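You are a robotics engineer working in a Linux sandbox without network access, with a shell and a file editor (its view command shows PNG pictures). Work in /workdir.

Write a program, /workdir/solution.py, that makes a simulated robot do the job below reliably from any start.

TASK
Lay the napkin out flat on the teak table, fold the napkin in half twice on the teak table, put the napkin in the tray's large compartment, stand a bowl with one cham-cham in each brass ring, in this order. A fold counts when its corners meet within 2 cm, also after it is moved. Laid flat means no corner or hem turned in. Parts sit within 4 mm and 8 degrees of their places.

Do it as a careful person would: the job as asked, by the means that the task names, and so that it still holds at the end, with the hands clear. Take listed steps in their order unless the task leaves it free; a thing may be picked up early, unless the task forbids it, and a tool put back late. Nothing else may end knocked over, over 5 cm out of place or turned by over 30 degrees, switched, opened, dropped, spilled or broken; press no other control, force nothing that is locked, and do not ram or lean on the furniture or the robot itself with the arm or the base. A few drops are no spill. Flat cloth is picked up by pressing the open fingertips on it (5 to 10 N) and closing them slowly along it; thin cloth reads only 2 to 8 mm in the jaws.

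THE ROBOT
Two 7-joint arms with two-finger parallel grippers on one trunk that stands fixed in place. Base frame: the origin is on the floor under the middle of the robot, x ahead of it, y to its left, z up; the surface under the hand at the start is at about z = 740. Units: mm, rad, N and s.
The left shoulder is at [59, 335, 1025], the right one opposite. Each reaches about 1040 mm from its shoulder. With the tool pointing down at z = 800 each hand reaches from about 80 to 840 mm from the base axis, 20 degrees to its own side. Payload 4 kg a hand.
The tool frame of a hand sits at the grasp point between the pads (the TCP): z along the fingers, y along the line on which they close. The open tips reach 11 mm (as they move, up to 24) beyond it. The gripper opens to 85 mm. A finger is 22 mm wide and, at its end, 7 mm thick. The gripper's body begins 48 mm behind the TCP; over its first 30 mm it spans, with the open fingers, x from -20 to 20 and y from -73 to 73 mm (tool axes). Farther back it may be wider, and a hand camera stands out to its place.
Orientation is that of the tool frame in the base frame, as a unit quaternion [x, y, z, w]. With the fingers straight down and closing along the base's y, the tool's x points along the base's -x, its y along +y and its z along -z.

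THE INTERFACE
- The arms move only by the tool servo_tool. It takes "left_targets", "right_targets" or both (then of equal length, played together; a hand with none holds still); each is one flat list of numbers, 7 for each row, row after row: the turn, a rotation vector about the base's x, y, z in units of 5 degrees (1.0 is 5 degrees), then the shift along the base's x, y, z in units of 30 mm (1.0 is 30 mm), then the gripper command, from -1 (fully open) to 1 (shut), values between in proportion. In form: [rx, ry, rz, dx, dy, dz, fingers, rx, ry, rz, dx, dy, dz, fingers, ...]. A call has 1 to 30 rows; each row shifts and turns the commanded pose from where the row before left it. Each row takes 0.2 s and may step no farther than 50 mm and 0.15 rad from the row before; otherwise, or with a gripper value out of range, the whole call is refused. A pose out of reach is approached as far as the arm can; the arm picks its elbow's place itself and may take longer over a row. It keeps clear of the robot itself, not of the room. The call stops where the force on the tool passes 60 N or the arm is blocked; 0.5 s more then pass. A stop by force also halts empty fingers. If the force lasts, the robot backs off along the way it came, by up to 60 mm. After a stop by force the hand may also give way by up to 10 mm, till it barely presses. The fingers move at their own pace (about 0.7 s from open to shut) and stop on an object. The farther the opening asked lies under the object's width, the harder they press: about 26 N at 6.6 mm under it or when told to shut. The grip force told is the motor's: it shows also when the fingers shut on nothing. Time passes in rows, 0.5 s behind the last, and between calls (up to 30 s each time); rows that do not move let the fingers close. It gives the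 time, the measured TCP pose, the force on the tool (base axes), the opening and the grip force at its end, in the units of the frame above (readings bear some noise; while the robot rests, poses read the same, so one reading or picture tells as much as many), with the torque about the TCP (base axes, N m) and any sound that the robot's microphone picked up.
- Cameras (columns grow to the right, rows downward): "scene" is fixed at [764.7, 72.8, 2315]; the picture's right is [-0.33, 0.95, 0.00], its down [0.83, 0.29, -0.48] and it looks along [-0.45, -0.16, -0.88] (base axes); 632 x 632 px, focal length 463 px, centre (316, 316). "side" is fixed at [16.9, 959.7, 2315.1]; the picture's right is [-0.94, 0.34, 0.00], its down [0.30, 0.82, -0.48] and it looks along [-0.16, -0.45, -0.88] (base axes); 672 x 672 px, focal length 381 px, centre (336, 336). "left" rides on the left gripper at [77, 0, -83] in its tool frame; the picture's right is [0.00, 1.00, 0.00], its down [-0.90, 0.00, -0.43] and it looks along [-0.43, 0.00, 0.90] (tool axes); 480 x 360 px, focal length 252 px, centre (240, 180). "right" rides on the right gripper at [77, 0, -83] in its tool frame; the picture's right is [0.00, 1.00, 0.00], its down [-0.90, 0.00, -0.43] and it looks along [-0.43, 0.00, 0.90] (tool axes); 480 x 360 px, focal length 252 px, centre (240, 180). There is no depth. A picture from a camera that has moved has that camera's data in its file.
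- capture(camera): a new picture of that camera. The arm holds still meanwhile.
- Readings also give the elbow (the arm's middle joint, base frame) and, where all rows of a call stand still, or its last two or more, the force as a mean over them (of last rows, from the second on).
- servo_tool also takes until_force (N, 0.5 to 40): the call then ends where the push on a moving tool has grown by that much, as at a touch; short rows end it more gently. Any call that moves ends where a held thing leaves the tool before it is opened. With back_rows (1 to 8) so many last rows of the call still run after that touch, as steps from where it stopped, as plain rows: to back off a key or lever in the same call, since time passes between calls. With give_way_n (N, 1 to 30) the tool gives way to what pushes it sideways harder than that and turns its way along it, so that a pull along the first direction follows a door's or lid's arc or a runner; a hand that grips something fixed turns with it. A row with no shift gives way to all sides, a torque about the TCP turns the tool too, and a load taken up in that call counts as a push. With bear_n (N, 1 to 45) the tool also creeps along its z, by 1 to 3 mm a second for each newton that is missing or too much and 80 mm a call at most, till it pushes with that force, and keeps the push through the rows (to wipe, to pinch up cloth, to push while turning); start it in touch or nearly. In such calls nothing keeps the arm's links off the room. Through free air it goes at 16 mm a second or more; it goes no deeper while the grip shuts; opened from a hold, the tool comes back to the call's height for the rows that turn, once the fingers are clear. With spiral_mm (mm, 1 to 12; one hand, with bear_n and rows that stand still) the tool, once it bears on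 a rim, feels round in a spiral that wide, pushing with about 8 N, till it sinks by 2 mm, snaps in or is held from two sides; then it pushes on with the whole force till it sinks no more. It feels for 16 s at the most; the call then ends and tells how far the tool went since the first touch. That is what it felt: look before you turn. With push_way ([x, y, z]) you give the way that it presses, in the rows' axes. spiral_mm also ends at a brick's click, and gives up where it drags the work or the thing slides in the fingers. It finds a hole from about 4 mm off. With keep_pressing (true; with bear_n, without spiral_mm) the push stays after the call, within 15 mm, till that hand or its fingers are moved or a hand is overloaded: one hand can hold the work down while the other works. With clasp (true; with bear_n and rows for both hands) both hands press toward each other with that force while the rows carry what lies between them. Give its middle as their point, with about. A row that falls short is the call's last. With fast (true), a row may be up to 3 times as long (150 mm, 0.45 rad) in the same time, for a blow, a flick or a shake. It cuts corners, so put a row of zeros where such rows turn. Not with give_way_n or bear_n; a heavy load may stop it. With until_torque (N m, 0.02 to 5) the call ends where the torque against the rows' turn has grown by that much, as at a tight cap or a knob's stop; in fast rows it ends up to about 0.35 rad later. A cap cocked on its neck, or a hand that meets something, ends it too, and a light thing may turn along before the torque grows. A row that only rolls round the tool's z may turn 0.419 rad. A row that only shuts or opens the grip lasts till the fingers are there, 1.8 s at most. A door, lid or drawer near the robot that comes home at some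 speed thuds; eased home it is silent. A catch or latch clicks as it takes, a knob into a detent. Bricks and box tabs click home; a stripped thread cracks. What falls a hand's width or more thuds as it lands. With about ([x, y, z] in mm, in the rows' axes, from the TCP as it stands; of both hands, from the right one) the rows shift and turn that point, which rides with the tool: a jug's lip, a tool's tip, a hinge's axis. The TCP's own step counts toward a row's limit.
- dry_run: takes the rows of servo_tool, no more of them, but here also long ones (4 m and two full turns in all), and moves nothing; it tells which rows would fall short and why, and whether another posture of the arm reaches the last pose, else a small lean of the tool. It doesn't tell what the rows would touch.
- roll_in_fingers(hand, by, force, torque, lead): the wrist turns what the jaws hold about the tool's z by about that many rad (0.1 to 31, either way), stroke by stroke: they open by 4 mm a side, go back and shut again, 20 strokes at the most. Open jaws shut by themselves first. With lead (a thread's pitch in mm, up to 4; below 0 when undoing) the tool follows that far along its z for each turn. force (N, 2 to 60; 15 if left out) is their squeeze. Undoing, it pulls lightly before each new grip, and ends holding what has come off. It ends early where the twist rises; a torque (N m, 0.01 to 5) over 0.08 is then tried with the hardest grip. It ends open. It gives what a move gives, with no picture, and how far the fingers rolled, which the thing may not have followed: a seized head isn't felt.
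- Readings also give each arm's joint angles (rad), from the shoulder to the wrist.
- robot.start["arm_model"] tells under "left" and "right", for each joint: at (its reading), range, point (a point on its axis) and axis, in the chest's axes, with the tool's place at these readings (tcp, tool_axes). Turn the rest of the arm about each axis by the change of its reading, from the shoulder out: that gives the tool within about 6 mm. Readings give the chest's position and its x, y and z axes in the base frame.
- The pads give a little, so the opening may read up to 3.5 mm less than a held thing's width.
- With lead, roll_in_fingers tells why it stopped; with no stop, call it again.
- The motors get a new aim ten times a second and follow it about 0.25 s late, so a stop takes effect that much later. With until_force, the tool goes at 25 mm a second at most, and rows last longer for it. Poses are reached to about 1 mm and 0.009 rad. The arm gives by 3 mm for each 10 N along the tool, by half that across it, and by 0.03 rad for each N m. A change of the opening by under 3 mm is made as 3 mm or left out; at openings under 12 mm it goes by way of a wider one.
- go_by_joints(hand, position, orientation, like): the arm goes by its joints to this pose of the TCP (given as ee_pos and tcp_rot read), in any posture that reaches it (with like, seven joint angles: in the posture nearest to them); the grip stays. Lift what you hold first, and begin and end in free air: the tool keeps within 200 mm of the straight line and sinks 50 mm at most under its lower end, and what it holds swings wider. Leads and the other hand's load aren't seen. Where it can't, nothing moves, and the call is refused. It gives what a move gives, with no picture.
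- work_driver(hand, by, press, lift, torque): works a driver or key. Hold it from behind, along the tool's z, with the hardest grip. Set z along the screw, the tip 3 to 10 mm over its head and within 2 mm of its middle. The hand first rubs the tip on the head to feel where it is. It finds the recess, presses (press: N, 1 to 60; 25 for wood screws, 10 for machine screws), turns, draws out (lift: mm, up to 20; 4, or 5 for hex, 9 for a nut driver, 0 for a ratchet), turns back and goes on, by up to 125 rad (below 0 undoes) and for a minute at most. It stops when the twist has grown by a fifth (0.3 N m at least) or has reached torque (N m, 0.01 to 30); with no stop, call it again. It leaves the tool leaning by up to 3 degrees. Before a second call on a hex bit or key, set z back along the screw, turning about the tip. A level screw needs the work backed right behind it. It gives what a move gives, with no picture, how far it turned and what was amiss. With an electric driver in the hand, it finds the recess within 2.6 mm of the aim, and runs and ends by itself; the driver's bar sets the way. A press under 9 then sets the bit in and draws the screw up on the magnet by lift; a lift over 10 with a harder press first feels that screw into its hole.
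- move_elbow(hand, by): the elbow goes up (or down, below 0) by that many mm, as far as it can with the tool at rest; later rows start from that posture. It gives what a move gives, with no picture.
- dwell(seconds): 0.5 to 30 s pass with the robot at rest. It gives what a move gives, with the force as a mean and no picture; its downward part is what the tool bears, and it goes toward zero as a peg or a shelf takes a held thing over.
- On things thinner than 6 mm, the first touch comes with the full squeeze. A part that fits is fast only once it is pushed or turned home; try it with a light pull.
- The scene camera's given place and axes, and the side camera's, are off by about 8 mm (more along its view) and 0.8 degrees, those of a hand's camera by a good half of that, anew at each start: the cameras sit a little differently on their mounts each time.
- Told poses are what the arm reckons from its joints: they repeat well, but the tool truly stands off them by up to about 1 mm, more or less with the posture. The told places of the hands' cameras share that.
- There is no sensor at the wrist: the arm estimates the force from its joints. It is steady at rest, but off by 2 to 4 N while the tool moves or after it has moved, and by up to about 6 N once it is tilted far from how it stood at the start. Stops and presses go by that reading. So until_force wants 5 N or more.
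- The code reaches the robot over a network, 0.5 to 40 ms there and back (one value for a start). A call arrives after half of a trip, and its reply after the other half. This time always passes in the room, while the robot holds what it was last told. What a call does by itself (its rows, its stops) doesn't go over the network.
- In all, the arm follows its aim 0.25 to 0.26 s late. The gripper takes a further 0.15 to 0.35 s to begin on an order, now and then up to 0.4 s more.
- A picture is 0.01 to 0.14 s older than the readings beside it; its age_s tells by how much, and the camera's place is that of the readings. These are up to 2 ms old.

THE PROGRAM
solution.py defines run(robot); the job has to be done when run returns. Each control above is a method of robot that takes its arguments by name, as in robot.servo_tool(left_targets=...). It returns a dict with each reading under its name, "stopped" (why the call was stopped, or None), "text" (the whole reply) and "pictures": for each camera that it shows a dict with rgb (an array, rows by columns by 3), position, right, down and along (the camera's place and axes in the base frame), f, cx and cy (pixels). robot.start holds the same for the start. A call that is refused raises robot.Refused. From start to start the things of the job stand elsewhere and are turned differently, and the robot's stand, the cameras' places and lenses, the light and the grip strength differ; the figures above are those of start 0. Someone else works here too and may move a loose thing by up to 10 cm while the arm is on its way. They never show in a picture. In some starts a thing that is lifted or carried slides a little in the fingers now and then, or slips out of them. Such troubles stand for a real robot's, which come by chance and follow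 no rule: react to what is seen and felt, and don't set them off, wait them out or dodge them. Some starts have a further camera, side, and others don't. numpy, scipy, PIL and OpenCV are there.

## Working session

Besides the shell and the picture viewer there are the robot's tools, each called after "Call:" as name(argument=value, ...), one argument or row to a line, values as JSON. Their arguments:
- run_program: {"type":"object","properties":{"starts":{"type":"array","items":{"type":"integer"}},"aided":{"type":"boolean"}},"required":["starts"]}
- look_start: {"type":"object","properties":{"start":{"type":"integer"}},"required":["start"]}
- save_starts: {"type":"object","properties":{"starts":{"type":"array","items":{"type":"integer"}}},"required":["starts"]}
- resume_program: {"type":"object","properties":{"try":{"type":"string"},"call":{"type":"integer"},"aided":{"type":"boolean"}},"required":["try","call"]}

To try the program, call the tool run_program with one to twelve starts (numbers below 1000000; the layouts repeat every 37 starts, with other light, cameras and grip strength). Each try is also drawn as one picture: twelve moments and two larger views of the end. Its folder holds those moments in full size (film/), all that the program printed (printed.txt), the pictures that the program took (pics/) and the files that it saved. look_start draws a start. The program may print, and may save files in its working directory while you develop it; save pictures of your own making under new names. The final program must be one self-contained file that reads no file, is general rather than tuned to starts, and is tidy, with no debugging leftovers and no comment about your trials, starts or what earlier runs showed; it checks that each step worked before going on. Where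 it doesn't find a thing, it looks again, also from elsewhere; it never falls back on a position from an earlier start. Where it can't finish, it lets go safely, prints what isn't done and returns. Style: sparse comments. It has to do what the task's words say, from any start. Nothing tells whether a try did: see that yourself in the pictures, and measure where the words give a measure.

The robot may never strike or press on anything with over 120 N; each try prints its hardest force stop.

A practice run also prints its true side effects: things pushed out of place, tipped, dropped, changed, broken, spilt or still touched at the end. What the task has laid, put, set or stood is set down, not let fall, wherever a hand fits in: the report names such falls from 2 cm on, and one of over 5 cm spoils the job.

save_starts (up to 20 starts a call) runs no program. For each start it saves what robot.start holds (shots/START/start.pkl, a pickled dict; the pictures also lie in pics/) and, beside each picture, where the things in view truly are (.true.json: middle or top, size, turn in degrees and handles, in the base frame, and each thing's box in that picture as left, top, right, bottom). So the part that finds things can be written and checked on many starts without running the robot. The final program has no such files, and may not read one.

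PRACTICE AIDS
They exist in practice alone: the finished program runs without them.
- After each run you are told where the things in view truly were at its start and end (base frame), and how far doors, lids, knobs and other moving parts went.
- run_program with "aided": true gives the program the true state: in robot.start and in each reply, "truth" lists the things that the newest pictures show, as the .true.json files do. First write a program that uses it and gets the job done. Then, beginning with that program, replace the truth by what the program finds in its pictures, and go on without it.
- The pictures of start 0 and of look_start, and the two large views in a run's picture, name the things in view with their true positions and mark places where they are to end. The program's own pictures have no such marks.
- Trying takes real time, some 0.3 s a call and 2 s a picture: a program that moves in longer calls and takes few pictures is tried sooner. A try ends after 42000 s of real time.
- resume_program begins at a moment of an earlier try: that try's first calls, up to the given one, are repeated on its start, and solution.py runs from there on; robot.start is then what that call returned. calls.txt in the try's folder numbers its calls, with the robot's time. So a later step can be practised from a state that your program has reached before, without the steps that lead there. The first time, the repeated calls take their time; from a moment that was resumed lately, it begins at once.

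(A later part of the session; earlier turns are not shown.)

```bash
cd /workdir; cat dev/p4.py
```

```text
# ---------------------------------------------------------------- the napkin

def raised(poses, by, width=None, **pace):
    return dict({hand: changed(p, z=p[2] + by, width=width) for hand, p in poses.items()}, **pace)


def lowest(p):
    """The pose, raised so that the lowest edge of the fingertips is at its height."""
    tilt = abs(tool_frame(p)[1].as_matrix()[2, :2])
    return changed(p, z=p[2] + tilt @ (FINGER / 2, p[6] / 2 + 7))


def upright(hand, p):
    """The pose, leaning further only so that neither fingertip rises above the other."""
    return lowest(leaned(hand, p, way(p[3]), 2 * max(0, int(20 - norm(p[4:6]) / 2))))


def first_possible(plan, options):
    for option in options[:-1]:
        with contextlib.suppress(Trouble):
            return plan(*option)
    return plan(*options[-1])


class Hold:
    """The hands that hold the napkin, moved as one."""

    def __init__(self, grips):
        self.centre = np.mean([p[:2] for p in grips.values()], 0)
        self.grips = {hand: changed(p, -self.centre) for hand, p in grips.items()}

    def but(self, wider=0.0, turn=0.0, splay=0.0, lean=(0, 0)):
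        """The same hold, with the hands farther apart, turned, leaning toward their own sides, or leaning alike."""
        spin = np.array([way(turn), way(turn + 90)])
        return Hold({hand: pose((p[:2] + wider * unit(p[:2])) @ spin, 0, p[3] + turn, 0, p[4:6] @ spin - (0, SIDE[hand] * splay) + lean)
                     for hand, p in self.grips.items()})

    def at(self, xy, height, width=0, step=30):
        leg = {'step': step}
        for hand, p in self.grips.items():
            p = changed(p, xy, CLOTH + height, width)
            p[3] = nearest(yaws(hand, p, p[3], 5), p[3])
            leg[hand] = lowest(leaned(hand, p))
            if height < 10:
                with contextlib.suppress(Trouble):
                    leg[hand] = upright(hand, p)
        return leg

    def laying(self, end, ahead, hanging, brush, low):
        """Legs that brush the hanging edge along the table, so that it trails, and lay the rest after it."""
        curve = ((0.85, hanging - 20), (0.62, 0.72 * hanging), (0.42, 0.54 * hanging), (0.26, 0.33 * hanging), (0.15, 0.15 * hanging))
        return [self.at(end - (0.85 * hanging + 15 + brush) * ahead, hanging + 14),
                *(self.at(end - (left * hanging + 15) * ahead, height, step=22) for left, height in curve),
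                self.at(end - 15 * ahead, low, step=14), self.at(end, low, step=9)]

    def tipping(self, end, ahead):
        """Legs that let a crease go and tip it over."""
        return [dict(self.at(end + 12 * ahead, 13, 24), rows=2), {}, {}, self.at(end + 43 * ahead, 14, 24, step=12),
                self.at(end + 43 * ahead, 60, 24)]

    def creasing(self, end, ahead):
        """Legs that press a tipped crease down."""
        return [self.at(end + 6 * ahead, 40), {}, {}, self.at(end + 6 * ahead, 20, step=10), self.at(end + 16 * ahead, 1, step=6),
                {'rows': 4}, self.at(end + 16 * ahead, 50, step=20)]

    def ploughing(self, pin, ahead, clearance):
        """Poses in which one fingertip stays on a spot while the other moves ahead, a little above the cloth."""
        legs = [self.but(lean=np.degrees(np.arcsin(clearance / (width + 7))) * ahead).at(pin + width / 2 * ahead, 2, width)
                for width in np.linspace(14, OPEN, 11)]
        return [{hand: leg[hand] for hand in self.grips} for leg in legs]

    def releasing(self, end, ahead, drag):
        """Legs that set the pinches down, draw the corners out of them, and slide on until the cloth behind is smooth."""
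        wide = self.but(wider=26)
        return [self.at(end, -1.5, step=7), {}, *(self.but(wider=width / 2).at(end, -1.5, width) for width in range(7, 43, 7)), {}, {},
                wide.at(end, -1.5, 42, step=4), wide.at(end + drag * ahead, -1.5, 42, step=8), {}, wide.at(end + drag * ahead, 60, 42)]


def by_corners(half, hands=HANDS):
    return Hold({hand: pose((0, half * SIDE[hand]), 0, 180 * SIDE[hand], 0) for hand in hands})


class Folder:
    """Spreads, folds and stows the napkin."""

    def __init__(self, scene, server):
        self.scene, self.arms, self.server = scene, scene.arms, server
        self.pushed, self.pulls, self.straight, self.misses, self.tosses = 0.0, 0, 0, 0, 0
        self.folded, self.axes = False, np.eye(2)

    @property
    def front(self):
        """Where the near hem of the flat napkin is to lie."""
        return max(self.scene.table[0, 0] + 35, min(300, self.scene.table[1, 0] - 470))

    def room(self, centre, radius):
        """How wide a lane a dish leaves for the napkin beside the tray."""
        beside = self.front - 40 - radius < centre[0] < self.front + NAPKIN + 60 + radius
        return centre[1] - radius - self.scene.tray[1, 1] if beside else np.inf

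    @property
    def lane(self):
        return self.scene.tray[1, 1] + min(LANE + 25, *(self.room(*dish) for dish in self.scene.dishes())) / 2

    @property
    def middle(self):
        return np.array([self.front + NAPKIN / 2, self.lane])

    @property
    def compartment(self):
        low, high = self.scene.tray
        return np.array([high[0] - (high[1] - low[1]) / 2, (low[1] + high[1]) / 2])

    @property
    def rim(self):
        """The middle of the large compartment's rim on the lane's side."""
        return np.array([self.compartment[0], self.scene.tray[1, 1]])

    def clear_lane(self):
        """Tells whether anything had to be moved."""
        scene, moved = self.scene, False
        for index, bowl in enumerate(scene.bowls):
            if self.room(bowl, BOWL_RADIUS) < LANE - 12:
                hand = nearer_hand(bowl + (0, 200))
                spot = scene.free_spot(bowl, [hand], bowl, scene.tray[1, 1] + LANE + 15 + BOWL_RADIUS)
                self.server.move_bowl(hand, index, spot)
                moved = True
        by = min(LANE - self.room(scene.plate, PLATE_RADIUS), 40 - self.pushed)
        if by > 12:
            self.server.push_plate(by)
            self.pushed, moved = self.pushed + by, True
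        return moved

    def grip(self, hand, spot, yaw, width, lean=(0, 0)):
        """A pose with both fingertips on the cloth, clear of the dishes and the tray's walls."""
        tips = [spot + side * (width / 2 + 4) * way(yaw + 90) for side in (1, -1)]
        if not all(self.scene.free(tip, 11) for tip in tips) or not any(abs(turn - yaw) < 1 for turn in yaws(hand, spot, yaw, 360)):
            raise Trouble('the fingers have no room')
        p = pose(spot, CLOTH + self.scene.floor(spot) - TABLE, yaw, width, lean)
        return upright(hand, p) if width else lowest(leaned(hand, p, most=30))

    def hover(self, grips, splay=0):
        self.arms.travel({hand: leaned(hand, changed(grip, z=CLEAR) - (0, 0, 0, 0, 0, SIDE[hand] * splay, 0)) for hand, grip in grips.items()})

    def below(self, hand, grip):
        return Plan([self.arms.look(hand, past_fingers=True)], CLOTH, grip, 120, 0.5)

    def centred(self, hand, grip):
        """The grip, shifted so that the stripe below the hand runs midway between the fingers."""
        return changed(grip, self.below(hand, grip).stripe(grip[:2], way(grip[3] + 90)) - grip[:2])

    def inset(self, hand, grip, *insets):
        """The grip, shifted so that it lies by these vectors inside the edges that its own camera sees."""
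        plan = self.below(hand, grip)
        return changed(grip, sum(plan.edge(grip[:2] - inset, unit(inset)) + inset - grip[:2] for inset in insets))

    def press(self, grips, force):
        """Sets the fingertips on the cloth; gives the poses at which they bear with this force."""
        arms = self.arms
        pressed = {hand: changed(grip, z=grip[2] - 0.33 * force) for hand, grip in grips.items()}
        arms.move(raised(pressed, 28), rest=2)
        unloaded = {hand: arms.force(hand)[2] for hand in grips}
        arms.move(raised(pressed, 6, step=12), pressed, rest=2)
        for hand in grips:
            missing = force - (arms.force(hand)[2] - unloaded[hand])
            pressed[hand] = changed(pressed[hand], z=pressed[hand][2] - np.clip(0.3 * missing, -4, 2) * (abs(missing) > 2))
        return pressed

    def pinch(self, grips, still=None, least=1.0, slant=0):
        """Presses the open fingertips on the cloth and closes them along it. Still tells on which side a tip stays put."""
        arms, pressed = self.arms, self.press(grips, PRESS)
        opening = max(grip[6] for grip in grips.values())
        legs = [{hand: changed(p, done * opening / 2 * still[hand] if still else 0, width=(1 - done) * opening)
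                 for hand, p in pressed.items()} for done in np.linspace(0, 1, int(opening / 6.5) + 1)]
        arms.move(*legs, rest=2)
        for eased in (0, 1, 2):
            if max(arms.width(hand) for hand in grips) > 3.2:
                arms.move(raised(legs[-1], eased), rest=2)
        lifts = [{hand: changed(p, by * slant, p[2] + by) for hand, p in legs[-1].items()} for by in (8, 25)]
        with contextlib.suppress(Trouble):
            arms.move(dict(lifts[0], step=9), rest=1)
        self.check_hold(grips, least)
        arms.move(dict(lifts[1], step=10))

    def check_hold(self, hands, least=1.0):
        if min(map(self.arms.width, hands)) < least:
            raise Trouble('the fingers do not hold the cloth')

    def hems(self, cloth):
        """Pairs of tips for the two hands, those most like the ends of the near hem first. With each goes 1, or -1 for a far hem."""
        pairs = []
        for (first, second), near in itertools.product(itertools.permutations(cloth.corners, 2), (1, -1)):
            chord, arc = first.place - second.place, near * (second.index - first.index) % len(cloth.outline)
            if 110 < norm(chord) < NAPKIN + 25 and chord[1] > 0.2 * norm(chord) and arc < 0.55 * len(cloth.outline):
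                cost = abs(arc - NAPKIN) / 150 + 0.8 * (1 - unit(chord)[1]) + 0.001 * (first.place + second.place)[0] - 0.25 * near
                pairs.append((cost - first.likeness - second.likeness, {'left': first, 'right': second}, near))
        return [pair[1:] for pair in sorted(pairs, key=lambda pair: pair[0])]

    def corner_grip(self, hand, tip, yaw, near=1):
        """A pinch that closes along the hem from this tip toward the other hand."""
        side = heading(tip.inward) + 45 * SIDE[hand] * near
        spot = tip.place + 14 * way(side) + FIRST_STRIPE * way(side - 90 * SIDE[hand] * near)
        return self.grip(hand, spot + np.clip(0.4 * (70 - tip.angle), 0, 14) * tip.inward, yaw, PINCH)

    def corner_grips(self, tips, near=1):
        """Pinches for two tips, or None where the hands cannot make them."""
        square = heading(tips['left'].place - tips['right'].place) - 90
        askew = {hand: wrapped(heading(near * tip.inward) + 45 * SIDE[hand] * near - square) for hand, tip in tips.items()}
        for most in (40, 25):
            with contextlib.suppress(Trouble):
                grips = {hand: self.corner_grip(hand, tip, square + np.clip(askew[hand], -most, most) + 180 * SIDE[hand], near)
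                         for hand, tip in tips.items()}
                if (max(map(abs, askew.values())) < most + 20 and gap_between(*grips.values()) > 30
                        and max(map(foremost, grips.values())) < self.arms.wall):
                    return grips

    def pinch_corners(self, grips):
        self.hover(grips)
        self.pinch(grips, {hand: way(grip[3] + 90 * SIDE[hand]) for hand, grip in grips.items()})

    def pulling(self, tips):
        """Where shut fingers start and end that slide two tips apart, or None where the hands cannot do it."""
        scene, starts, ends = self.scene, {}, {}
        along = unit(unit(tips['left'].place - tips['right'].place) + (0, 0.5))
        half = (NAPKIN / 2 - 12) * along
        middle = (tips['left'].place + tips['right'].place) / 2 + 12 * left_of(along)
        middle = np.array([np.clip(middle[0], scene.table[0, 0] + 40 + abs(half[0]), self.front + 220),
                           np.clip(middle[1], self.lane - 145 + half[1], self.lane + 145 - half[1])])
        with contextlib.suppress(Trouble):
            for hand, tip in tips.items():
                spots = [tip.place + depth * tip.inward for depth in (14, 24, 34, 44)]
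                spot = next((spot for spot in spots if scene.free(spot, 16)), spots[0])
                turn = wrapped(heading(along) - 90 - 45 * SIDE[hand] - heading(tip.inward))
                end = middle + SIDE[hand] * half + spot - spots[0]
                yaw = nearest(yaws(hand, end, heading(tip.inward) + turn + 90, 180), 210 * SIDE[hand])
                starts[hand] = self.grip(hand, spot, nearest(yaws(hand, spot, yaw - turn, 5), yaw - turn), 0)
                ends[hand] = self.grip(hand, end, yaw, 0)
            if gap_between(*starts.values()) > 8:
                return starts, ends

    def pull_apart(self, starts, ends):
        self.hover(starts)
        pressed = self.press(starts, 6)
        ends = {hand: changed(ends[hand], z=ends[hand][2] + pressed[hand][2] - starts[hand][2]) for hand in HANDS}
        self.arms.move(pressed, dict(ends, step=9), {}, raised(ends, 30, step=15))

    def stretch(self, half, xy, height):
        """Takes the hands apart until the cloth between them is just taut."""
        pulls = []
        while half < NAPKIN / 2 - 8:
            half += 4
            self.arms.move(by_corners(half).at(xy, height))
            self.check_hold(HANDS)
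            pulls.append((self.arms.force('right')[1] - self.arms.force('left')[1]) / 2)
            tension = pulls[-1] - min(2.2, np.median(pulls[:-1] or [2.2]))
            if tension > 2.3:
                return by_corners(half + (0.6 - tension) / 1.2)
        return by_corners(half)

    def spreading(self, hold, turn, ahead, brush):
        """Legs that turn the hanging napkin and lay it out with its held hem leading."""
        end = self.middle + (NAPKIN / 2 - 34) * ahead
        start = end - (0.85 * HANGING + 15 + brush) * ahead
        if start[0] > self.arms.wall - 120:
            raise Trouble('the wall is too near')
        turned = [hold.but(turn=done * turn, splay=done * 14 * bool(turn)) for done in (0.33, 0.67, 1)]
        legs = [hold.at(self.middle + (k + 1) / 3 * (start - self.middle), NAPKIN + 10, step=22) for k, hold in enumerate(turned)]
        return [*legs, {'rows': 3}, *turned[-1].laying(end, ahead, HANGING, brush, 4), *turned[-1].releasing(end, ahead, 20)]

    def scraping(self, hold, hand):
        """Legs that draw the corner below this hand out over the tray's rim, which catches it where it is turned under."""
        rim = self.scene.tray[1] - (156 + 22 * SIDE[hand], 0)
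        turned = [hold.but(turn=-90 * done, splay=14 * done) for done in (0.33, 0.67, 1)]
        swing = [hold.at(self.middle + (k + 1) / 3 * (rim - (0, 115) - self.middle), NAPKIN + 10, step=22) for k, hold in enumerate(turned)]
< truncated lines 277-291 >
...60)
                if brush <= {0: 170, -90: 130, 90: 90}[near * side]]
        self.arms.move(*first_possible(self.spreading, ways))

    def toss(self, cloth):
        """Takes the napkin by its best tip and draws it out, so that it lies in a new way."""
        options = []
        for tip, hand in itertools.product(cloth.corners, HANDS):
            for yaw in yaws(hand, tip.place, heading(tip.inward) + 225 * SIDE[hand], 360):
                with contextlib.suppress(Trouble):
                    options.append((abs(abs(yaw) - 180) / 900 - tip.likeness - tip.pattern, {hand: self.corner_grip(hand, tip, yaw)}))
        options = [grips for _, grips in sorted(options, key=lambda option: option[0])]
        for hand, yaw in itertools.product(HANDS, (180, 90)):
            with contextlib.suppress(Trouble):
                options.append({hand: self.grip(hand, cloth.centre, yaw * SIDE[hand], PINCH)})
        if not options:
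            raise Trouble('the napkin offers no place to pinch')
        grips = options[self.misses % len(options)]
        self.pinch_corners(grips)
        self.draw_out(*grips)

    def draw_out(self, hand):
        """Drags the napkin aslant by one tip, so that a hem from it trails toward the other hand."""
        hold, ahead = by_corners(0, [hand]), way(180 - 38 * SIDE[hand])
        end = np.array([self.front + 40, self.lane + 105 * SIDE[hand]])
        self.scene.napkin = self.middle + (50, 0)
        self.arms.move({OTHER[hand]: aside(OTHER[hand]), hand: leaned(hand, changed(self.arms.pose[hand], z=CLOTH + 250))})
        self.arms.move(*first_possible(hold.laying, [(end, ahead, hanging, 60, 4) for hanging in (330, 250, 170)]), *hold.releasing(end, ahead, 10))

    def let_go(self):
        """Lays down cloth that is still held up."""
        arms = self.arms
        hands = [hand for hand, p in arms.pose.items() if p[6] < 1 and arms.width(hand) > 0.6 and p[2] > CLOTH + 40]
        if len(hands) == 1:
            self.draw_out(*hands)
        elif hands:
            self.scene.napkin = self.middle
            hold = Hold(arms.pose)
            arms.move(hold.at(self.middle + (80, 0), arms.pose['left'][2] - CLOTH), hold.at(self.middle - (100, 0), 14))

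    def open_up(self, cloth):
        """Takes one step toward a flat napkin. A hem hangs straight below a true corner, and the next hang is by that hem."""
        stacked = self.folded and cloth.area < 0.33 * NAPKIN ** 2 and cloth.length() < 270
        for tips, near in self.hems(cloth)[self.misses:6] if self.misses < 3 and not stacked else ():
            grips, pull = self.corner_grips(tips, near), near > 0 and self.pulling(tips)
            chord = norm(tips['left'].place - tips['right'].place)
            heaped = cloth.area < 0.5 * NAPKIN ** 2 and chord < 280 and not self.folded
            if pull and self.pulls < (heaped if grips else 2 - self.folded):
                self.pulls += 1
                return self.pull_apart(*pull)
            if grips:
                clean = all(tip.clean for tip in tips.values()) or chord > 296 and min(tip.square for tip in tips.values()) > 0.65
                clean &= near > 0
                if clean and cloth.tucked() and self.straight < 3:
                    self.pulls, self.straight = 0, self.straight + 1
                    return self.spread(grips, 0, near, cloth.tucked())
                self.pulls, self.straight = 0, self.straight + 1 if clean and self.straight < 2 else 0
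                return self.spread(grips, 0 if self.straight else 90 * SIDE[max(HANDS, key=lambda hand: tips[hand].likeness)], near)
        self.pulls = 0
        self.toss(cloth)

    def attempt(self, step, cloth):
        """Takes a step, recovers if need be, and looks at what came of it."""
        try:
            step(cloth)
            self.misses = 0
        except Trouble as trouble:
            self.misses += 1
            recover(self, trouble)
        return self.scene.look_at_napkin()

    def lay_flat(self):
        self.scene.survey()
        cloth = self.scene.look_at_napkin(None if self.clear_lane() else self.scene.shots[-2:])
        for _ in range(16):
            off = cloth.centre - self.middle
            if cloth.lies_flat() and off[0] < 50 and abs(off[1]) < 40 and abs(cloth.skew()) < 20 and self.misses < 3:
                return cloth
            cloth = self.attempt(self.open_up, cloth)
            if self.clear_lane():
                cloth = self.scene.look_at_napkin()
        raise Trouble('the napkin does not lie flat')

    def fold_first(self, cloth):
        """Lifts the napkin by its middle and lays the halves down together, so that the upper one stands out at the near end."""
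        near_right, far_right, far_left, near_left = cloth.quadrangle()
        along, far = unit(far_right + far_left - near_right - near_left), nearer_hand(cloth.centre)
        spots = {OTHER[far]: (near_right + near_left) / 2 + 15 * along, far: (far_right + far_left) / 2 - 15 * along}
        lean = np.clip((spots[far][0] - 630) / 7, 0, 14) * along
        grips = {hand: self.grip(hand, spot, heading(along) + 180 * SIDE[hand], PINCH, lean) for hand, spot in spots.items()}
        self.hover(grips, splay=10)
        grips = {hand: self.centred(hand, grip) for hand, grip in grips.items()}
        hold, ahead = Hold(grips), way(-90 if cloth.shear() < 0 else 90)
        end = np.array([max(self.front, 320) + NAPKIN / 2, self.rim[1] + 164]) + 86 * ahead
        splay = np.clip(max(abs(end[1]), abs(hold.centre[1])) / 10 - 12, 12, 24)
        lift, hold = hold.but(splay=splay).at(hold.centre, HALF_HANGING + 28, step=20), hold.but(turn=-heading(along), splay=splay)
        start, *legs = hold.laying(end, ahead, HALF_HANGING, 95, 13)
        self.pinch(grips)
        self.folded, self.scene.napkin, self.axes = True, end - 60 * ahead, np.array([-ahead, way(0)])
        self.arms.move(lift, dict(raised({hand: start[hand] for hand in HANDS}, 14), step=20), {'rows': 4}, start, *legs)
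        self.arms.move(*hold.tipping(end, ahead))
        if self.CREASE:
            self.arms.move(*hold.creasing(end, ahead))

    CREASE = True

    def landing(self, hold, end, along, sides):
        """The hold, its place and its way for laying the held end on the far end, as the hands' cameras see that now."""
        shifts, aims = {}, hold.at(end, 8)
        for hand in HANDS:
            plan, hem = self.below(hand, aims[hand]), aims[hand][:2] + (PLEAT + 8) * along
            beside = hem - 24 * along - sides[hand]
            shifts[hand] = plan.edge(hem - 8 * along, -along, 28) - hem + plan.edge(beside, unit(sides[hand]), 28) - beside
        apart = norm(hold.grips['left'][:2] - hold.grips['right'][:2])
        turn = np.clip(0.6 * np.degrees((shifts['right'] - shifts['left']) @ along / apart), -6, 6)
        turned, hand = hold.but(turn=turn), nearer_hand(self.axes[0])
        end = end + shifts[hand] + (hold.grips[hand] - turned.grips[hand])[:2] + 6 * self.axes[0]
        return turned, end, way(heading(along) + turn)

    def fold_second(self, cloth):
        """Takes the near end by both layers and turns it over onto the far end."""
        near_right, far_right, far_left, near_left = cloth.quadrangle()
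        along, half = unit(far_left + far_right - near_left - near_right), PLEAT / 2
        sides = {hand: -(25 * SIDE[hand] + 5 * self.axes[0, 1]) * left_of(along) for hand in HANDS}
        grips = {hand: self.grip(hand, corner + sides[hand] + (half + 2) * along, heading(along) + 270 * SIDE[hand], PLEAT, 5 * unit(sides[hand]))
                 for hand, corner in zip(HANDS, (near_left, near_right))}
        self.hover(grips)
        grips = {hand: self.inset(hand, grip, sides[hand], (half + 2) * along) for hand, grip in grips.items()}
        hold, reach = Hold(grips), NAPKIN - 2 * PLEAT
        end = hold.centre + (half + reach) * along
        arc = [hold.at(end - left * reach * along, height, step=14) for left, height in ((0.79, 40), (0.65, 60), (0.48, 68), (0.3, 58))]
        self.pinch(grips, dict.fromkeys(HANDS, along), slant=0.5 * along)
        self.scene.napkin = cloth.centre + NAPKIN / 4 * along
        self.arms.move(*arc, rest=2)
        hold, end, along = self.landing(hold, end, along, sides)
        self.arms.move(hold.at(end - 17 * along, 38, step=14), hold.at(end - 5 * along, 18, step=10), hold.at(end, 7, step=8))
        self.let_pleats_go(hold, end, along)
        for pin, clearance in ((-42, 9), (-10, 6), (12, 4)):
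            self.plough(hold.ploughing(end + pin * along - 8 * self.axes[0], along, clearance))

    def let_pleats_go(self, hold, end, along):
        self.arms.move(dict(hold.at(end, 7, 30), rows=2), {}, {}, hold.at(end, 29, 30, 8), hold.at(end + 45 * along, 29, 30, 9),
                       hold.at(end + 45 * along, 55, 30, 20))

    def plough(self, poses):
        """Strokes turned-in hems open while a fingertip of the same hand pins the cloth behind them."""
        self.arms.move(raised(poses[0], 50))
        pressed = self.press(poses[0], 5)
        poses = [{hand: changed(p, z=p[2] + pressed[hand][2] - poses[0][hand][2]) for hand, p in step.items()} for step in poses]
        self.arms.move(*poses, rest=2)
        with contextlib.suppress(Trouble):
            self.arms.move(raised(poses[-1], 40, step=20))

    def smooth(self, cloth):
        """Wipes the top layer from the crease toward its free corner, with a touch that is barely felt at first."""
        corners, self.axes = cloth.square(self.axes)
        (crease, across), stroke = self.axes, 26 if inside(self.scene.tray, cloth.centre) else 42
        spot = corners[1] - 38 * crease + 80 * across
        hand = min(HANDS, key=lambda hand: norm(spot - SHOULDER[hand][:2]))
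        start = self.grip(hand, spot, nearest(yaws(hand, spot, heading(across), 180), 180 * SIDE[hand]), 0, -12 * across)
        end = changed(start, stroke * across, z=start[2] + 0.8)
        self.hover({hand: start})
        self.arms.move(raised({hand: start}, 30), rest=2)
        self.arms.move(raised({hand: start}, 3, step=10), {}, {hand: end, 'step': 5}, raised({hand: end}, 30, step=15))

    def align(self, cloth):
        """Turns and slides the folded napkin under two fingertips, until its second crease faces the compartment."""
        corners, axes = cloth.square(self.axes)
        spot, end = corners.mean(0), self.rim + (0, 125)
        turn = wrapped(90 - heading(axes[1]))
        hand = min(HANDS, key=lambda hand: max(norm(place - SHOULDER[hand][:2]) for place in (spot, end)))
        yaw = nearest(yaws(hand, spot, heading(axes.sum(0)), 90), 160 * SIDE[hand] - turn / 2)
        start, stop = self.grip(hand, spot, yaw, 70), self.grip(hand, end, yaw + turn, 70)
        self.hover({hand: start})
        pressed = self.press({hand: start}, 5)[hand]
        path = [self.grip(hand, spot + done * (end - spot), yaw + done * turn, 70) for done in np.linspace(0, 1, 9)]
        self.scene.napkin, self.axes = end, axes @ [way(turn), way(turn + 90)]
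        self.arms.move(*({hand: changed(p, z=p[2] + pressed[2] - start[2]), 'step': 10} for p in path), rest=1)
        with contextlib.suppress(Trouble):
            self.arms.move(raised({hand: stop}, 30, step=15))

    def stow(self, cloth):
        """Takes hold of the second crease while the other hand pins the free edges, and draws the napkin over the rim."""
        corners, (crease, across) = cloth.square(self.axes)
        grip = self.grip('right', corners[:2].mean(0) - 8 * crease + 4 * across, heading(across) - 270, 32) + (0, 0, 0.5, 0, 0, 0, 0)
        pin = self.grip('left', corners[2:].mean(0) + 22 * crease - 25 * across, heading(across) + 180, 70, -12 * across)
        self.hover({'right': grip, 'left': pin})
        grip = self.inset('right', grip, 4 * across)
        pinned = self.press({'left': pin}, 8)
        self.pinch({'right': grip}, {'right': across})
        with contextlib.suppress(Trouble):
            self.arms.move(raised(pinned, 30))
        self.arms.move(raised(pinned, 60), {'left': leaned('left', changed(pin, 120 * across, CLEAR))})
        self.scene.napkin, self.axes = self.compartment, np.diag([np.sign(crease[0]), 1])
        hold, end = by_corners(0, ['right']), self.compartment - (8, 76) @ self.axes
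        self.arms.move(hold.at((end[0], self.rim[1]), 42, step=12), hold.at(end + (0, 40), 36, step=16), hold.at(end, 14, step=10))
        self.arms.move(dict(hold.at(end, 14, 24), rows=2), {}, {}, hold.at(end - (0, 8), 22, 24, step=8),
                       hold.at(end - (0, 22), 28, 24, step=8), hold.at(end - (0, 22), 70, 24))

    def stowed(self, cloth):
        return cloth.quartered() and abs(cloth.outline - self.compartment).max() < 108

    def advance(self, step, cloth, before, after):
        """Repeats a step for as long as it leaves the napkin as it was."""
        for _ in range(3):
            cloth = self.attempt(step, cloth)
            if after(cloth):
                return cloth
            if not before(cloth):
                break
        raise Trouble('the napkin does not lie as it should')

    def tidy(self, cloth):
        """Smooths the top layer until it reaches the corners below."""
        for done in range(2):
            if cloth.shortfall(self.axes)[1] < 8 + done or not cloth.quartered():
                break
            cloth = self.attempt(self.smooth, cloth)
        return cloth

    def fold_and_stow(self):
        cloth = self.advance(self.fold_first, self.lay_flat(), Cloth.lies_flat, Cloth.halved)
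        cloth = self.advance(self.fold_second, cloth, Cloth.halved, Cloth.quartered)
        cloth = self.tidy(self.attempt(self.align, cloth))
        cloth = self.advance(self.stow, cloth, lambda cloth: cloth.quartered() and not inside(self.scene.tray, cloth.centre), self.stowed)
        self.tidy(cloth)


def recover(folder, trouble):
    """Sets down what the hands hold and opens them."""
    print('Trying again:', trouble)
    arms = folder.arms
    for step in (folder.server.put_back, folder.let_go):
        with contextlib.suppress(Trouble):
            step()
    for hand in HANDS:
        with contextlib.suppress(Trouble):
            p = arms.pose[hand]
            if p[6] < OPEN:
                arms.move({hand: changed(p, z=p[2] + 3, width=min(OPEN, max(p[6], arms.width(hand) + 12, 34))), 'rows': 2}, rest=2)


def run(robot):
    scene = Scene(Arms(robot))
    server = Server(scene)
    folder = Folder(scene, server)
    for job, tries, name in ((folder.fold_and_stow, TRIES, 'the napkin is not folded twice and in the tray'),
                             (server.serve, 8, 'the bowls are not in the rings with a cham-cham each')):
        for _ in range(tries):
            try:
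                job()
                break
            except Trouble as trouble:
                recover(folder, trouble)
        else:
            print('Not done:', name)
    with contextlib.suppress(Trouble):
        scene.arms.travel({})
```

```bash
cd /workdir; sed -n 275,293p dev/p4.py; cat dev/p1.py
```

```text
        turned = [hold.but(turn=-90 * done, splay=14 * done) for done in (0.33, 0.67, 1)]
        swing = [hold.at(self.middle + (k + 1) / 3 * (rim - (0, 115) - self.middle), NAPKIN + 10, step=22) for k, hold in enumerate(turned)]
        stroke = [turned[-1].at(rim + (0, ahead), HANGING - lower, step=20) for ahead, lower in ((-115, -14), (-40, 20), (50, 70), (200, 70))]
        return [*swing, *stroke, *(hold.at(self.middle, NAPKIN + 10, step=22) for hold in (*turned[::-1], hold))]

    def spread(self, grips, turn, near=1, tucked=None):
        """Hangs the napkin up by two tips and lays it out. Turned, it lies with a side hem toward the robot."""
        self.pinch_corners(grips)
        left, right = (self.arms.pose[hand][:2] for hand in HANDS)
        half, self.scene.napkin = np.clip(norm(left - right) / 2 - 6, 72, 93), self.middle
        self.arms.move(by_corners(half).at((0.35 * (left + right)[0] + 0.3 * self.middle[0], self.lane), 150),
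                       by_corners(half).at(self.middle, NAPKIN + 20, step=36))
        hold = self.stretch(half, self.middle, NAPKIN + 20)
        if tucked:
            with contextlib.suppress(Trouble):
                self.arms.move(*self.scraping(hold, tucked))
        ways = [(hold, side, -near * way(side), brush) for side in (turn, -turn) for brush in (170, 130, 90, 60)
                if brush <= {0: 170, -90: 130, 90: 90}[near * side]]
        self.arms.move(*first_possible(self.spreading, ways))
"""Lay out and fold the napkin, put it in the tray, and serve two bowls of cham-cham."""
import contextlib
import itertools

import cv2
import numpy as np
from scipy import ndimage
from scipy.optimize import minimize
from scipy.spatial.transform import Rotation

TABLE, TABLE_SIZE = 740.0, np.array([580.0, 955.0])
NAPKIN, FIRST_STRIPE = 310.0, 31.0
TRAY_FLOOR, TRAY_RIM, TRAY_SIZE = TABLE + 4, TABLE + 18, (310.0, 210.0)
RING_TOP, RING_INNER, RING_OUTER = TABLE + 8, 36.0, 41.0
BOWL_RADIUS, BOWL_HEIGHT = 37.5, 28.0
PLATE_RADIUS, PLATE_RIM, PLATE_FLOOR = 70.0, TABLE + 16, TABLE + 5
SWEET_LENGTH, SWEET_WIDTH, SWEET_HEIGHT = 46.0, 24.0, 20.0

HANDS = ('left', 'right')
SIDE = {'left': 1, 'right': -1}
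OTHER = {'left': 'right', 'right': 'left'}
SHOULDER = {hand: np.array([59.0, 335.0 * side, 1025.0]) for hand, side in SIDE.items()}
CAMERA_AT = np.array([77.0, 0.0, -83.0])
CAMERA_AXES = np.array([[0, 1, 0], [-0.9027, 0, -0.4302], [-0.4302, 0, 0.9027]])
UPPER_ARM, FOREARM, WRIST = 420.8, 314.4, 309.5
DOWN = Rotation.from_quat([0, 1, 0, 0])
OPEN = 85.0
CLEAR, CARRY = TABLE + 100, 38.0
CLOTH, LANE = TABLE + 1.4, 355.0
FINGER, PINCH, PRESS = 22.0, 46.0, 7.5
HANGING, HALF_HANGING, PLEAT = 256.0, 136.0, 76.0
TRIES = 4


class Trouble(Exception):
    """A step did not work out."""


def norm(v):
    return float(np.linalg.norm(v))


def unit(v):
    return np.asarray(v, float) / (norm(v) + 1e-9)


def heading(v):
    return float(np.degrees(np.arctan2(v[1], v[0])))


def way(degrees):
    return np.array([np.cos(np.radians(degrees)), np.sin(np.radians(degrees))])


def wrapped(degrees):
    return (degrees + 180) % 360 - 180


def left_of(v):
    return np.array([-v[1], v[0]])


# ---------------------------------------------------------------- pictures

def mount_offset(picture):
    """Shift (mm) and roll (rad) of a hand camera on its mount, from the edges of the open pads."""
    edges = [((11, 44, 6), (11, 44, -23.5), (0, 1, 0), 2), ((11, 49.2, -2), (11, 49.2, -23.5), (0, -1, 0), 2),
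             ((11, 45, -25.5), (11, 48.2, -25.5), (0, 0, 1), 2), ((11, 43, 8.7), (11, 44, 8.7), (0, 0, 1), 0),
             ((-11, 42.5, 4), (-11, 42.5, -20), (-1, 0, 0), 0), ((7, 42.5, 11.8), (-6, 42.5, 11.8), (0, 0, 1), 0)]
    pairs, channels = [], []
    for (start, end, brighter, channel), side in itertools.product(edges, (1, -1)):
        line = np.linspace(start, end, 8)
        pairs.append(np.stack([line + 0.5 * np.array(brighter), line - 0.5 * np.array(brighter)]) * (1, side, 1))
        channels += [channel] * 8
    points = (np.concatenate(pairs, 1) - CAMERA_AT) @ CAMERA_AXES.T
    root = np.sqrt(picture['rgb'].astype(np.float32))

    def contrast(image, guesses, enough):
        seen = points - guesses[:, None, None, :3]
        u, v = np.moveaxis(seen[..., :2] / seen[..., 2:] * picture['f'], -1, 0)
        roll = guesses[:, 3, None, None] / 200
        where = [picture['cy'] - 0.5 + v + roll * u, picture['cx'] - 0.5 + u - roll * v, np.broadcast_to(channels, u.shape)]
        level = ndimage.map_coordinates(image, where, order=1)
        return np.tanh((level[:, 0] - level[:, 1]) / enough).mean(1)

    grid = np.mgrid[-11:12, -11:12, -18:19:2, 0:1].reshape(4, -1).T.astype(float)
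    likely = -0.004 * ((grid[:, :3] / (3, 3, 6)) ** 2).sum(1)
    best = grid[np.argmax(contrast(cv2.GaussianBlur(root, (0, 0), 1.5), grid, 0.5) + likely)]
    fine = cv2.GaussianBlur(root, (0, 0), 0.8)
    best = minimize(lambda guess: -contrast(fine, guess[None], 20)[0], best, method='Nelder-Mead',
                    options={'initial_simplex': np.vstack([best, best + np.eye(4)]), 'xatol': 0.03, 'fatol': 5e-5}).x
    return best[:3] - (0, 0, 1), best[3] / 200


class Shot:
    """A picture from a hand camera, with the mount's offset taken out."""

    def __init__(self, picture, offset, past_fingers=False):
        axes = np.array([picture['right'], picture['down'], picture['along']], float)
        self.rgb = picture['rgb'].astype(np.float32)
        self.centre = np.array(picture['position']) + offset[0] @ axes
        self.axes = Rotation.from_rotvec([0, 0, offset[1]]).as_matrix() @ axes
        self.f, self.cx, self.cy = picture['f'], picture['cx'], picture['cy']
        self.past_fingers = past_fingers

    def sample(self, points):
        """The colours at these points, and which of them are in view and clear of the open fingers."""
        seen = (points - self.centre) @ self.axes.T
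        u, v = np.moveaxis(seen[..., :2] / np.maximum(seen[..., 2:], 1) * self.f, -1, 0)
        inside = (abs(u) < self.cx - 2) & (abs(v) < self.cy - 2)
        clear = (v < 25 + 0.5 * np.maximum(abs(u) - 135, 0)) | ((abs(u) < 64) & (v < 130)) | self.past_fingers
        colours = cv2.remap(self.rgb, (u + self.cx - 0.5).astype(np.float32), (v + self.cy - 0.5).astype(np.float32),
                            cv2.INTER_CUBIC)
        return np.maximum(colours, 0), inside & clear


class Plan:
    """The level z seen from straight above, put together from shots. Rows run along x, columns along y."""

    def __init__(self, shots, z, centre, half, scale):
        size = np.broadcast_to(2 * np.asarray(half) / scale, 2).astype(int)
        self.shots, self.scale, self.origin = shots, scale, np.asarray(centre[:2], float) - half
        self.xy = self.origin + scale * np.moveaxis(np.mgrid[:size[0], :size[1]], 0, -1)
        points = np.dstack([self.xy, np.full(size, z)])
        self.rgb, best = np.zeros((*size, 3), np.float32), np.zeros(size)
        for shot in shots:
            colours, clear = shot.sample(points)
            shared = clear & (best > 0)
            pale = shared & np.all([rgb.min(-1) > 0.5 * rgb.max(-1) + 10 for rgb in (colours, self.rgb)], 0)
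            shared = pale if pale.sum() * scale ** 2 > 6000 else shared
            if shared.sum() > 500:
                colours *= np.median((self.rgb[shared] + 4) / (colours[shared] + 4), 0)
            steepness = clear * (shot.centre[2] - z) / np.linalg.norm(points - shot.centre, axis=-1)
            self.rgb[steepness > best] = colours[steepness > best]
            best = np.maximum(best, steepness)
        self.seen = best > 0
        level = np.log(self.blur(self.rgb, 1.0) + 4)
        self.red, self.yellow, self.light = level[..., 0] - level[..., 1], level[..., 1] - level[..., 2], level[..., 1]
        self.woody = np.minimum(self.red, self.yellow)
        self.teal = self.seen & (self.red < -0.3)
        self.cream = np.clip((self.yellow - self.red) / 0.2, 0, 1.2) * (self.red < 0.36) * ~self.teal
        self.brass = self.seen * np.clip((self.yellow - np.maximum(self.red, 0) - 0.1) / 0.3, 0, 1)

    def blur(self, image, mm):
        return cv2.GaussianBlur(image.astype(np.float32), (0, 0), mm / self.scale)

    def disc(self, mm):
        width = 2 * max(1, round(mm / self.scale)) + 1
        return cv2.getStructuringElement(cv2.MORPH_ELLIPSE, (width, width))

    def shape(self, mask, operation, mm):
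        return cv2.morphologyEx(mask.astype(np.uint8), operation, self.disc(mm)) > 0

    def within(self, centre, radius):
        return np.linalg.norm(self.xy - centre, axis=-1) < radius

    def at(self, image, points):
        index = (np.asarray(points) - self.origin) / self.scale
        return ndimage.map_coordinates(image.astype(np.float32), np.moveaxis(index, -1, 0), order=1)

    def peaks(self, score, least, apart):
        found, score = [], score.copy()
        while score.max() > least:
            index = np.unravel_index(np.argmax(score), score.shape)
            found.append(self.xy[index])
            score[self.within(self.xy[index], apart)] = least
        return found

    def ovals(self, length, width, headings=(0,), fill=None):
        """For each heading and centre, how well an oval with these half axes runs along edges and encloses the fill."""
        root = self.blur(np.sqrt(self.rgb), max(0.8, 0.7 * self.scale))
        gx, gy = (np.gradient(root, axis=axis) for axis in (0, 1))
        gain = self.shape(self.seen, cv2.MORPH_ERODE, 3 * self.scale) / ((gx ** 2 + gy ** 2).sum(-1) + 0.25)
        edges = ((gx + 1j * gy) ** 2).sum(-1) * gain
        reach = int(length / self.scale) + 6
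        grid = self.scale * np.moveaxis(np.mgrid[-reach:reach + 1, -reach:reach + 1], 0, -1)
        scores = []
        for along in map(way, headings):
            level = np.linalg.norm(grid @ np.array([along / length, left_of(along) / width]).T, axis=-1)
            normal = np.gradient(level, axis=0) + 1j * np.gradient(level, axis=1) + 1e-9
            outside = (level - 1) / abs(normal)
            band = np.exp(-0.5 * outside ** 2)
            turn = band * (normal / abs(normal)) ** 2 / band.sum()
            scores.append(correlate(edges.real, turn.real) + correlate(edges.imag, turn.imag))
            if fill is not None:
                inner, outer = outside < 0, (outside > 0) & (outside < 5)
                scores[-1] += correlate(fill, inner / inner.sum() - outer / outer.sum())
        return np.array(scores)

    def stripe(self, point, across):
        """The middle of the napkin's stripe that runs past a point, or the point itself where none shows."""
        offsets = np.arange(-28, 28, 0.25)
        band = point + offsets[:, None, None] * across + np.outer(np.arange(-9, 10), left_of(across))
        profile = np.median(self.at(self.red - self.yellow, band), 1)
        profile = (ndimage.gaussian_filter1d(profile, 10) - ndimage.gaussian_filter1d(profile, 32)) * (abs(offsets) < 20)
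        return point + offsets[np.argmax(profile)] * across * (profile.max() > 0.015)

    def edge(self, point, inward, within=16):
        """Where the wood gives way to the napkin on a line through a point."""
        offsets = np.arange(-within - 8, within + 8, 0.25)
        band = point + offsets[:, None, None] * inward + np.outer(np.arange(-7, 8), left_of(inward))
        pale = self.light / 2 - self.red / 2 - self.yellow
        rise = ndimage.gaussian_filter1d(np.median(self.at(pale, band), 1), 5, order=1)
        rise *= (abs(offsets) < within) & ndimage.binary_erosion(self.at(self.seen, band).min(1) > 0.99, iterations=16)
        return point + offsets[np.argmax(rise)] * inward * (rise.max() > 0.004)

    def share(self, mask, radius):
        """For each centre, the share of a disc that the mask covers."""
        return correlate(mask & self.seen, self.disc(radius) / self.disc(radius).sum())


def correlate(image, kernel):
    return cv2.filter2D(image.astype(np.float32), -1, kernel, borderType=cv2.BORDER_CONSTANT)


def largest(mask, weight=None):
    labels, count = ndimage.label(mask)
    if not count:
        return mask
    return labels == 1 + np.argmax(ndimage.sum(mask if weight is None else weight, labels, range(1, count + 1)))


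def find_table(plan):
    """Lower and upper corner of the teak top: the box of its size that holds the most light wood."""
    wood = plan.seen & (plan.woody > 0.2)
    if wood.sum() * plan.scale ** 2 < 40000:
        return None
    wood &= plan.light > np.percentile(plan.light[wood], 70) - 0.65
    wood &= plan.woody > 0.5 * np.median(plan.woody[wood])
    score = ndimage.uniform_filter(wood - 0.3 * plan.seen, np.round(TABLE_SIZE / plan.scale).astype(int), mode='constant')
    return plan.xy[score > score.max() - 0.001].mean(0) + np.outer((-0.5, 0.5), TABLE_SIZE)


def find_tray(plan, allowed):
    """Lower and upper corner of the tray's rim. Its floor may be white with glare, so the walls have to do."""
    walls = plan.shape(plan.seen & allowed & (plan.red < -0.25), cv2.MORPH_OPEN, 1.5)
    tray = walls & largest(plan.shape(walls, cv2.MORPH_DILATE, 9))
    if not tray.any() or abs(np.ptp(plan.xy[tray], axis=0) - TRAY_SIZE).max() > 18:
        return None
    return np.array([plan.xy[tray].min(0), plan.xy[tray].max(0)])


def find_rings(plan):
    reach = int((RING_OUTER + 6) / plan.scale)
    radius = plan.scale * np.hypot(*np.mgrid[-reach:reach + 1, -reach:reach + 1])
    ring = (radius > RING_INNER) & (radius < RING_OUTER)
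    around = (abs(radius - RING_INNER + 3) < 2) | (abs(radius - RING_OUTER - 3) < 2)
    score = correlate(plan.blur(plan.brass, 0.8), ring / ring.sum() - around / around.sum())
    return plan.peaks(score, 0.25, 2 * RING_OUTER)


def find_dishes(plan, radius, allowed=True):
    """Centres of round grey or white dishes, the clearest first. An empty ring in glare is none."""
    grey = plan.share((plan.red < 0.3) & ~plan.teal & (plan.light > 3), radius - 4)
    around = plan.share(plan.brass > 0.5, 45) - 0.44 * plan.share(plan.brass > 0.5, 30)
    wood, sweet = plan.share(plan.red > 0.3, radius + 25), plan.share(plan.cream > 0.5, 18)
    return [centre for centre in plan.peaks(plan.ovals(radius, radius)[0] * (grey > 0.4) * allowed, 0.4, 1.7 * radius)
            if plan.at(grey, [centre]) > 0.6 and plan.at((around < 0.1) | (wood > 0.3) | (sweet > 0.3), [centre])]


def find_sweets(plan, allowed=True):
    """Centre and heading of each cham-cham, the clearest first."""
    headings = np.arange(0, 180, 6)
    scores = plan.ovals(SWEET_LENGTH / 2, SWEET_WIDTH / 2, headings, plan.cream)
    best = scores.max(0) * (plan.share(plan.cream > 0.4, 8) > 0.7) * allowed
    return [(centre, headings[np.argmax([plan.at(score, [centre])[0] for score in scores])])
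            for centre in plan.peaks(best, 0.85, SWEET_WIDTH - 2)]


class Corner:
    """A tip of the napkin's outline: its place, the ways its two edges leave it, and how like a true corner it is."""

    def __init__(self, index, place, ahead, back):
        self.index, self.place, self.ahead, self.back = index, place, ahead, back
        self.inward = unit(left_of(ahead) - left_of(back))
        self.angle = float(np.degrees(np.arccos(np.clip(ahead @ back, -1, 1))))
        self.square = self.pattern = 0.0

    @property
    def clean(self):
        return self.square > 0.7 and self.pattern > 0.64

    @property
    def likeness(self):
        return self.square + max(self.pattern, 0)


class Cloth:
    """The napkin as it lies in a plan."""

    def __init__(self, plan, allowed):
        self.plan = plan
        pale = plan.seen & allowed & (plan.red > -0.2) & (plan.light > 2.6)
        pink = plan.red - plan.yellow
        stripes = pale & (pink > 0.03) & (plan.woody < 0.35)
        weight = pale & (plan.red > -0.05) & (pink > -0.3)
        pink = np.maximum(pink - plan.blur(pink * weight, 9) / (plan.blur(weight, 9) + 1e-3), 0) * weight
        stripes &= plan.blur(pink, 1.3) > 0.09
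        core = largest(plan.shape(pale & (plan.woody < 0.3), cv2.MORPH_OPEN, 4), stripes)
        if (core & stripes).sum() * plan.scale ** 2 < 300:
            raise Trouble('the napkin is not in view')
        around = plan.shape(stripes & core, cv2.MORPH_DILATE, 5)
        white = np.median(plan.woody[around])
        self.mask = self.grow(around & (plan.woody < white + 0.07) & (plan.red > white - 0.1), ~pale, white)
        self.pink = plan.blur(np.minimum(pink, 0.14) * self.mask, 1.5)
        self.area = self.mask.sum() * plan.scale ** 2
        self.centre = plan.xy[self.mask].mean(0)
        self.whole = not (plan.shape(self.mask, cv2.MORPH_DILATE, 4) & ~np.pad(plan.seen[1:-1, 1:-1], 1)).any()
        self.outline = self.trace()
        self.corners = self.find_corners()

    def grow(self, seeds, barred, white):
        """Floods from the stripes and from plain wood and tray, so that glare beside the cloth is left out."""
        plan = self.plan
        plain = (plan.woody > white + 0.23) | (plan.red < white - 0.2)
        markers = np.where(barred | plan.shape(plain, cv2.MORPH_ERODE, 2), 1, 2 * seeds)
        relief = np.dstack([250 * plan.woody + 60, 70 * np.log(plan.blur(plan.rgb[..., 2], 1) + 4) - 150, 0 * plan.woody])
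        flooded = cv2.watershed(np.clip(relief, 0, 255).astype(np.uint8), markers.astype(np.int32))
        mask = plan.blur(np.select([flooded == 2, flooded < 0], [1, 0.5]), 1.2) > 0.5
        return ndimage.binary_fill_holes(largest(plan.shape(mask, cv2.MORPH_OPEN, 2), seeds))

    def trace(self):
        """The outline, counterclockwise, a point for each millimetre."""
        contour = max(cv2.findContours(self.mask.astype(np.uint8), cv2.RETR_EXTERNAL, cv2.CHAIN_APPROX_NONE)[0], key=len)
        points = self.plan.origin + self.plan.scale * contour[:, 0, ::-1]
        if cv2.contourArea(points.astype(np.float32), oriented=True) < 0:
            points = points[::-1]
        points = ndimage.gaussian_filter1d(points, 1.0, axis=0, mode='wrap')
        run = np.r_[0, np.cumsum(np.linalg.norm(np.diff(points, axis=0), axis=1))]
        return np.column_stack([np.interp(np.arange(0, run[-1]), run, column) for column in points.T])

    def find_corners(self):
        outline = self.outline
        ahead, back = np.roll(outline, -14, 0) - outline, np.roll(outline, 14, 0) - outline
        inner = np.degrees(np.arctan2(back[:, 1], back[:, 0]) - np.arctan2(ahead[:, 1], ahead[:, 0])) % 360
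        tips = list(np.flatnonzero((inner < 140) & (inner == ndimage.minimum_filter1d(inner, 25, mode='wrap'))))
        for farthest in np.argmax(outline @ way(np.arange(45, 360, 90)), 0):
            if all(norm(outline[farthest] - outline[tip]) > 40 for tip in tips):
                tips.append(farthest)
        corners = []
        for index in tips:
            arms = [np.take(outline, index + sign * np.arange(5, 26), 0, mode='wrap') for sign in (1, -1)]
            ways = [unit(arm[10:].mean(0) - arm[:11].mean(0)) for arm in arms]
            normals = np.array([left_of(w) for w in ways])
            place = np.linalg.lstsq(normals, [n @ arm.mean(0) for n, arm in zip(normals, arms)], rcond=None)[0]
            corner = Corner(index, place if norm(place - outline[index]) < 7 else outline[index], *ways)
            self.judge(corner)
            corners.append(corner)
        return corners

    def judge(self, corner):
        """Compares the outline with a right angle, and the stripes with those of a true corner."""
        sides = np.array([way(heading(corner.inward) + turn) for turn in (-45, 45)])
        grid = np.moveaxis(np.mgrid[-13:28:2, -13:28:2], 0, -1)
        cloth, quadrant = self.plan.at(self.mask, corner.place + grid @ sides), (grid > 0).all(-1)
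        weight = np.exp(-np.linalg.norm(grid, axis=-1) / 15)
        corner.square = 1 - (weight * abs(cloth - quadrant)).sum() / (weight * quadrant).sum()
        sides = np.array([way(heading(corner.inward) + turn * np.clip(corner.angle, 76, 104)) for turn in (-0.5, 0.5)])
        grid = np.moveaxis(np.mgrid[4:52:2, 4:52:2], 0, -1)
        seen = (self.plan.at(self.pink, corner.place + grid @ sides) + 1e-6 * grid[..., 0]).ravel()
        corner.pattern = max(np.corrcoef(seen, np.exp(-0.5 * ((grid - stripes) / 4) ** 2).sum(-1).ravel())[0, 1]
                             for stripes in itertools.product(FIRST_STRIPE + np.array([-4, -1, 2, 5]), repeat=2))

    def quadrangle(self):
        """The corners near right, far right, far left and near left, by lines fitted to the sides."""
        box = cv2.boxPoints(cv2.minAreaRect(self.outline.astype(np.float32)))
        if cv2.contourArea(box, oriented=True) < 0:
            box = box[::-1]
        box = np.roll(box, -np.argmax((np.roll(box, -1, 0) - box)[:, 0] / np.linalg.norm(np.roll(box, -1, 0) - box, axis=1)), 0)
        sides = np.roll(box, -1, 0) - box
        gaps = np.array([(self.outline - start) @ left_of(unit(side)) for start, side in zip(box, sides)])
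        lines = []
        for k in range(4):
            points = self.outline[np.argmin(gaps, 0) == k]
            line = cv2.fitLine(points.astype(np.float32), cv2.DIST_HUBER, 0, 0.01, 0.01).ravel()
            lines.append((left_of(line[:2]), left_of(line[:2]) @ line[2:]))
        return np.array([np.linalg.lstsq([lines[k - 1][0], lines[k][0]], [lines[k - 1][1], lines[k][1]], rcond=None)[0]
                         for k in range(4)])

    def measures(self, short, long, spare):
        """Whether the napkin fills a rectangle of this size and stands out by no more than so much."""
        sides = np.sort(cv2.minAreaRect(self.outline.astype(np.float32))[1]) - (short, long)
        return self.whole and sides.min() > -10 and sides.max() < spare and self.area > 0.92 * short * long

    def length(self):
        return 2 * cv2.minEnclosingCircle(self.outline.astype(np.float32))[1]

    def halved(self):
        return self.measures(NAPKIN / 2, NAPKIN + 5, 21)

    def quartered(self):
        return self.measures(NAPKIN / 2, NAPKIN / 2, 30)

    def square(self, roughly):
        """For the twice folded napkin: its corners from its old centre along the second crease and on, and its axes from there."""
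        corners = self.quadrangle()
        corners = corners[np.argmax(corners @ roughly.T @ [(-1, 1, 1, -1), (-1, -1, 1, 1)], 0)]
        crease = unit(corners[1:3].sum(0) - corners[::3].sum(0))
        return corners, np.array([crease, np.sign(np.linalg.det(roughly)) * left_of(crease)])

    def shortfall(self, roughly):
        """How far the layers below stand out beyond the top layer's free corner, which its crossing stripes give away."""
        corners, axes = self.square(roughly)
        crossings = corners[2] + np.moveaxis(np.mgrid[-66:-12, -72:-12], 0, -1).reshape(-1, 2) @ axes
        guesses = []
        for turn in range(-15, 10, 3):
            ways = np.array([way(turn), way(turn + 90)]) @ axes
            arms = [self.plan.at(self.pink, crossings[:, None] + np.outer(np.arange(-50, 24, 2), w)).mean(1) for w in ways]
            score = arms[0] * arms[1]
            guesses.append((score.max(), *(crossings[np.argmax(score)] + FIRST_STRIPE * ways.sum(0))))
        beyond = (self.outline - max(guesses)[1:]) @ axes.T
        return np.array([np.max(beyond[abs(beyond[:, 1 - k]) < 28, k], initial=0) for k in (0, 1)])

    def tips(self):
        return [min(self.corners, key=lambda tip: norm(tip.place - corner)) for corner in self.quadrangle()]

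    def shear(self):
        """How much longer the diagonal from the near right corner is than the other."""
        places = [tip.place for tip in self.tips()]
        return norm(places[0] - places[2]) - norm(places[1] - places[3])

    def skew(self):
        corners = self.quadrangle()
        return heading(corners[1:3].sum(0) - corners[::3].sum(0))

    def tucked(self):
        """The side on which a far corner of the spread napkin is turned in, if any."""
        gaps = [np.linalg.norm(self.outline - corner, axis=1).min() for corner in self.quadrangle()[1:3]]
        if self.area > 0.98 * NAPKIN ** 2 and 11 < max(gaps) < 30:
            return 'right' if gaps[0] > gaps[1] else 'left'

    def lies_flat(self):
        tips = self.tips()
        sides = np.array([norm(tips[k].place - tips[k - 1].place) for k in range(4)])
        return (self.whole and self.area > 0.98 * NAPKIN ** 2 and abs(sides - NAPKIN - 1).max() < 15
                and abs(self.shear()) < 26 and all(tip.square > 0.68 and tip.pattern > 0.55 for tip in tips))
```

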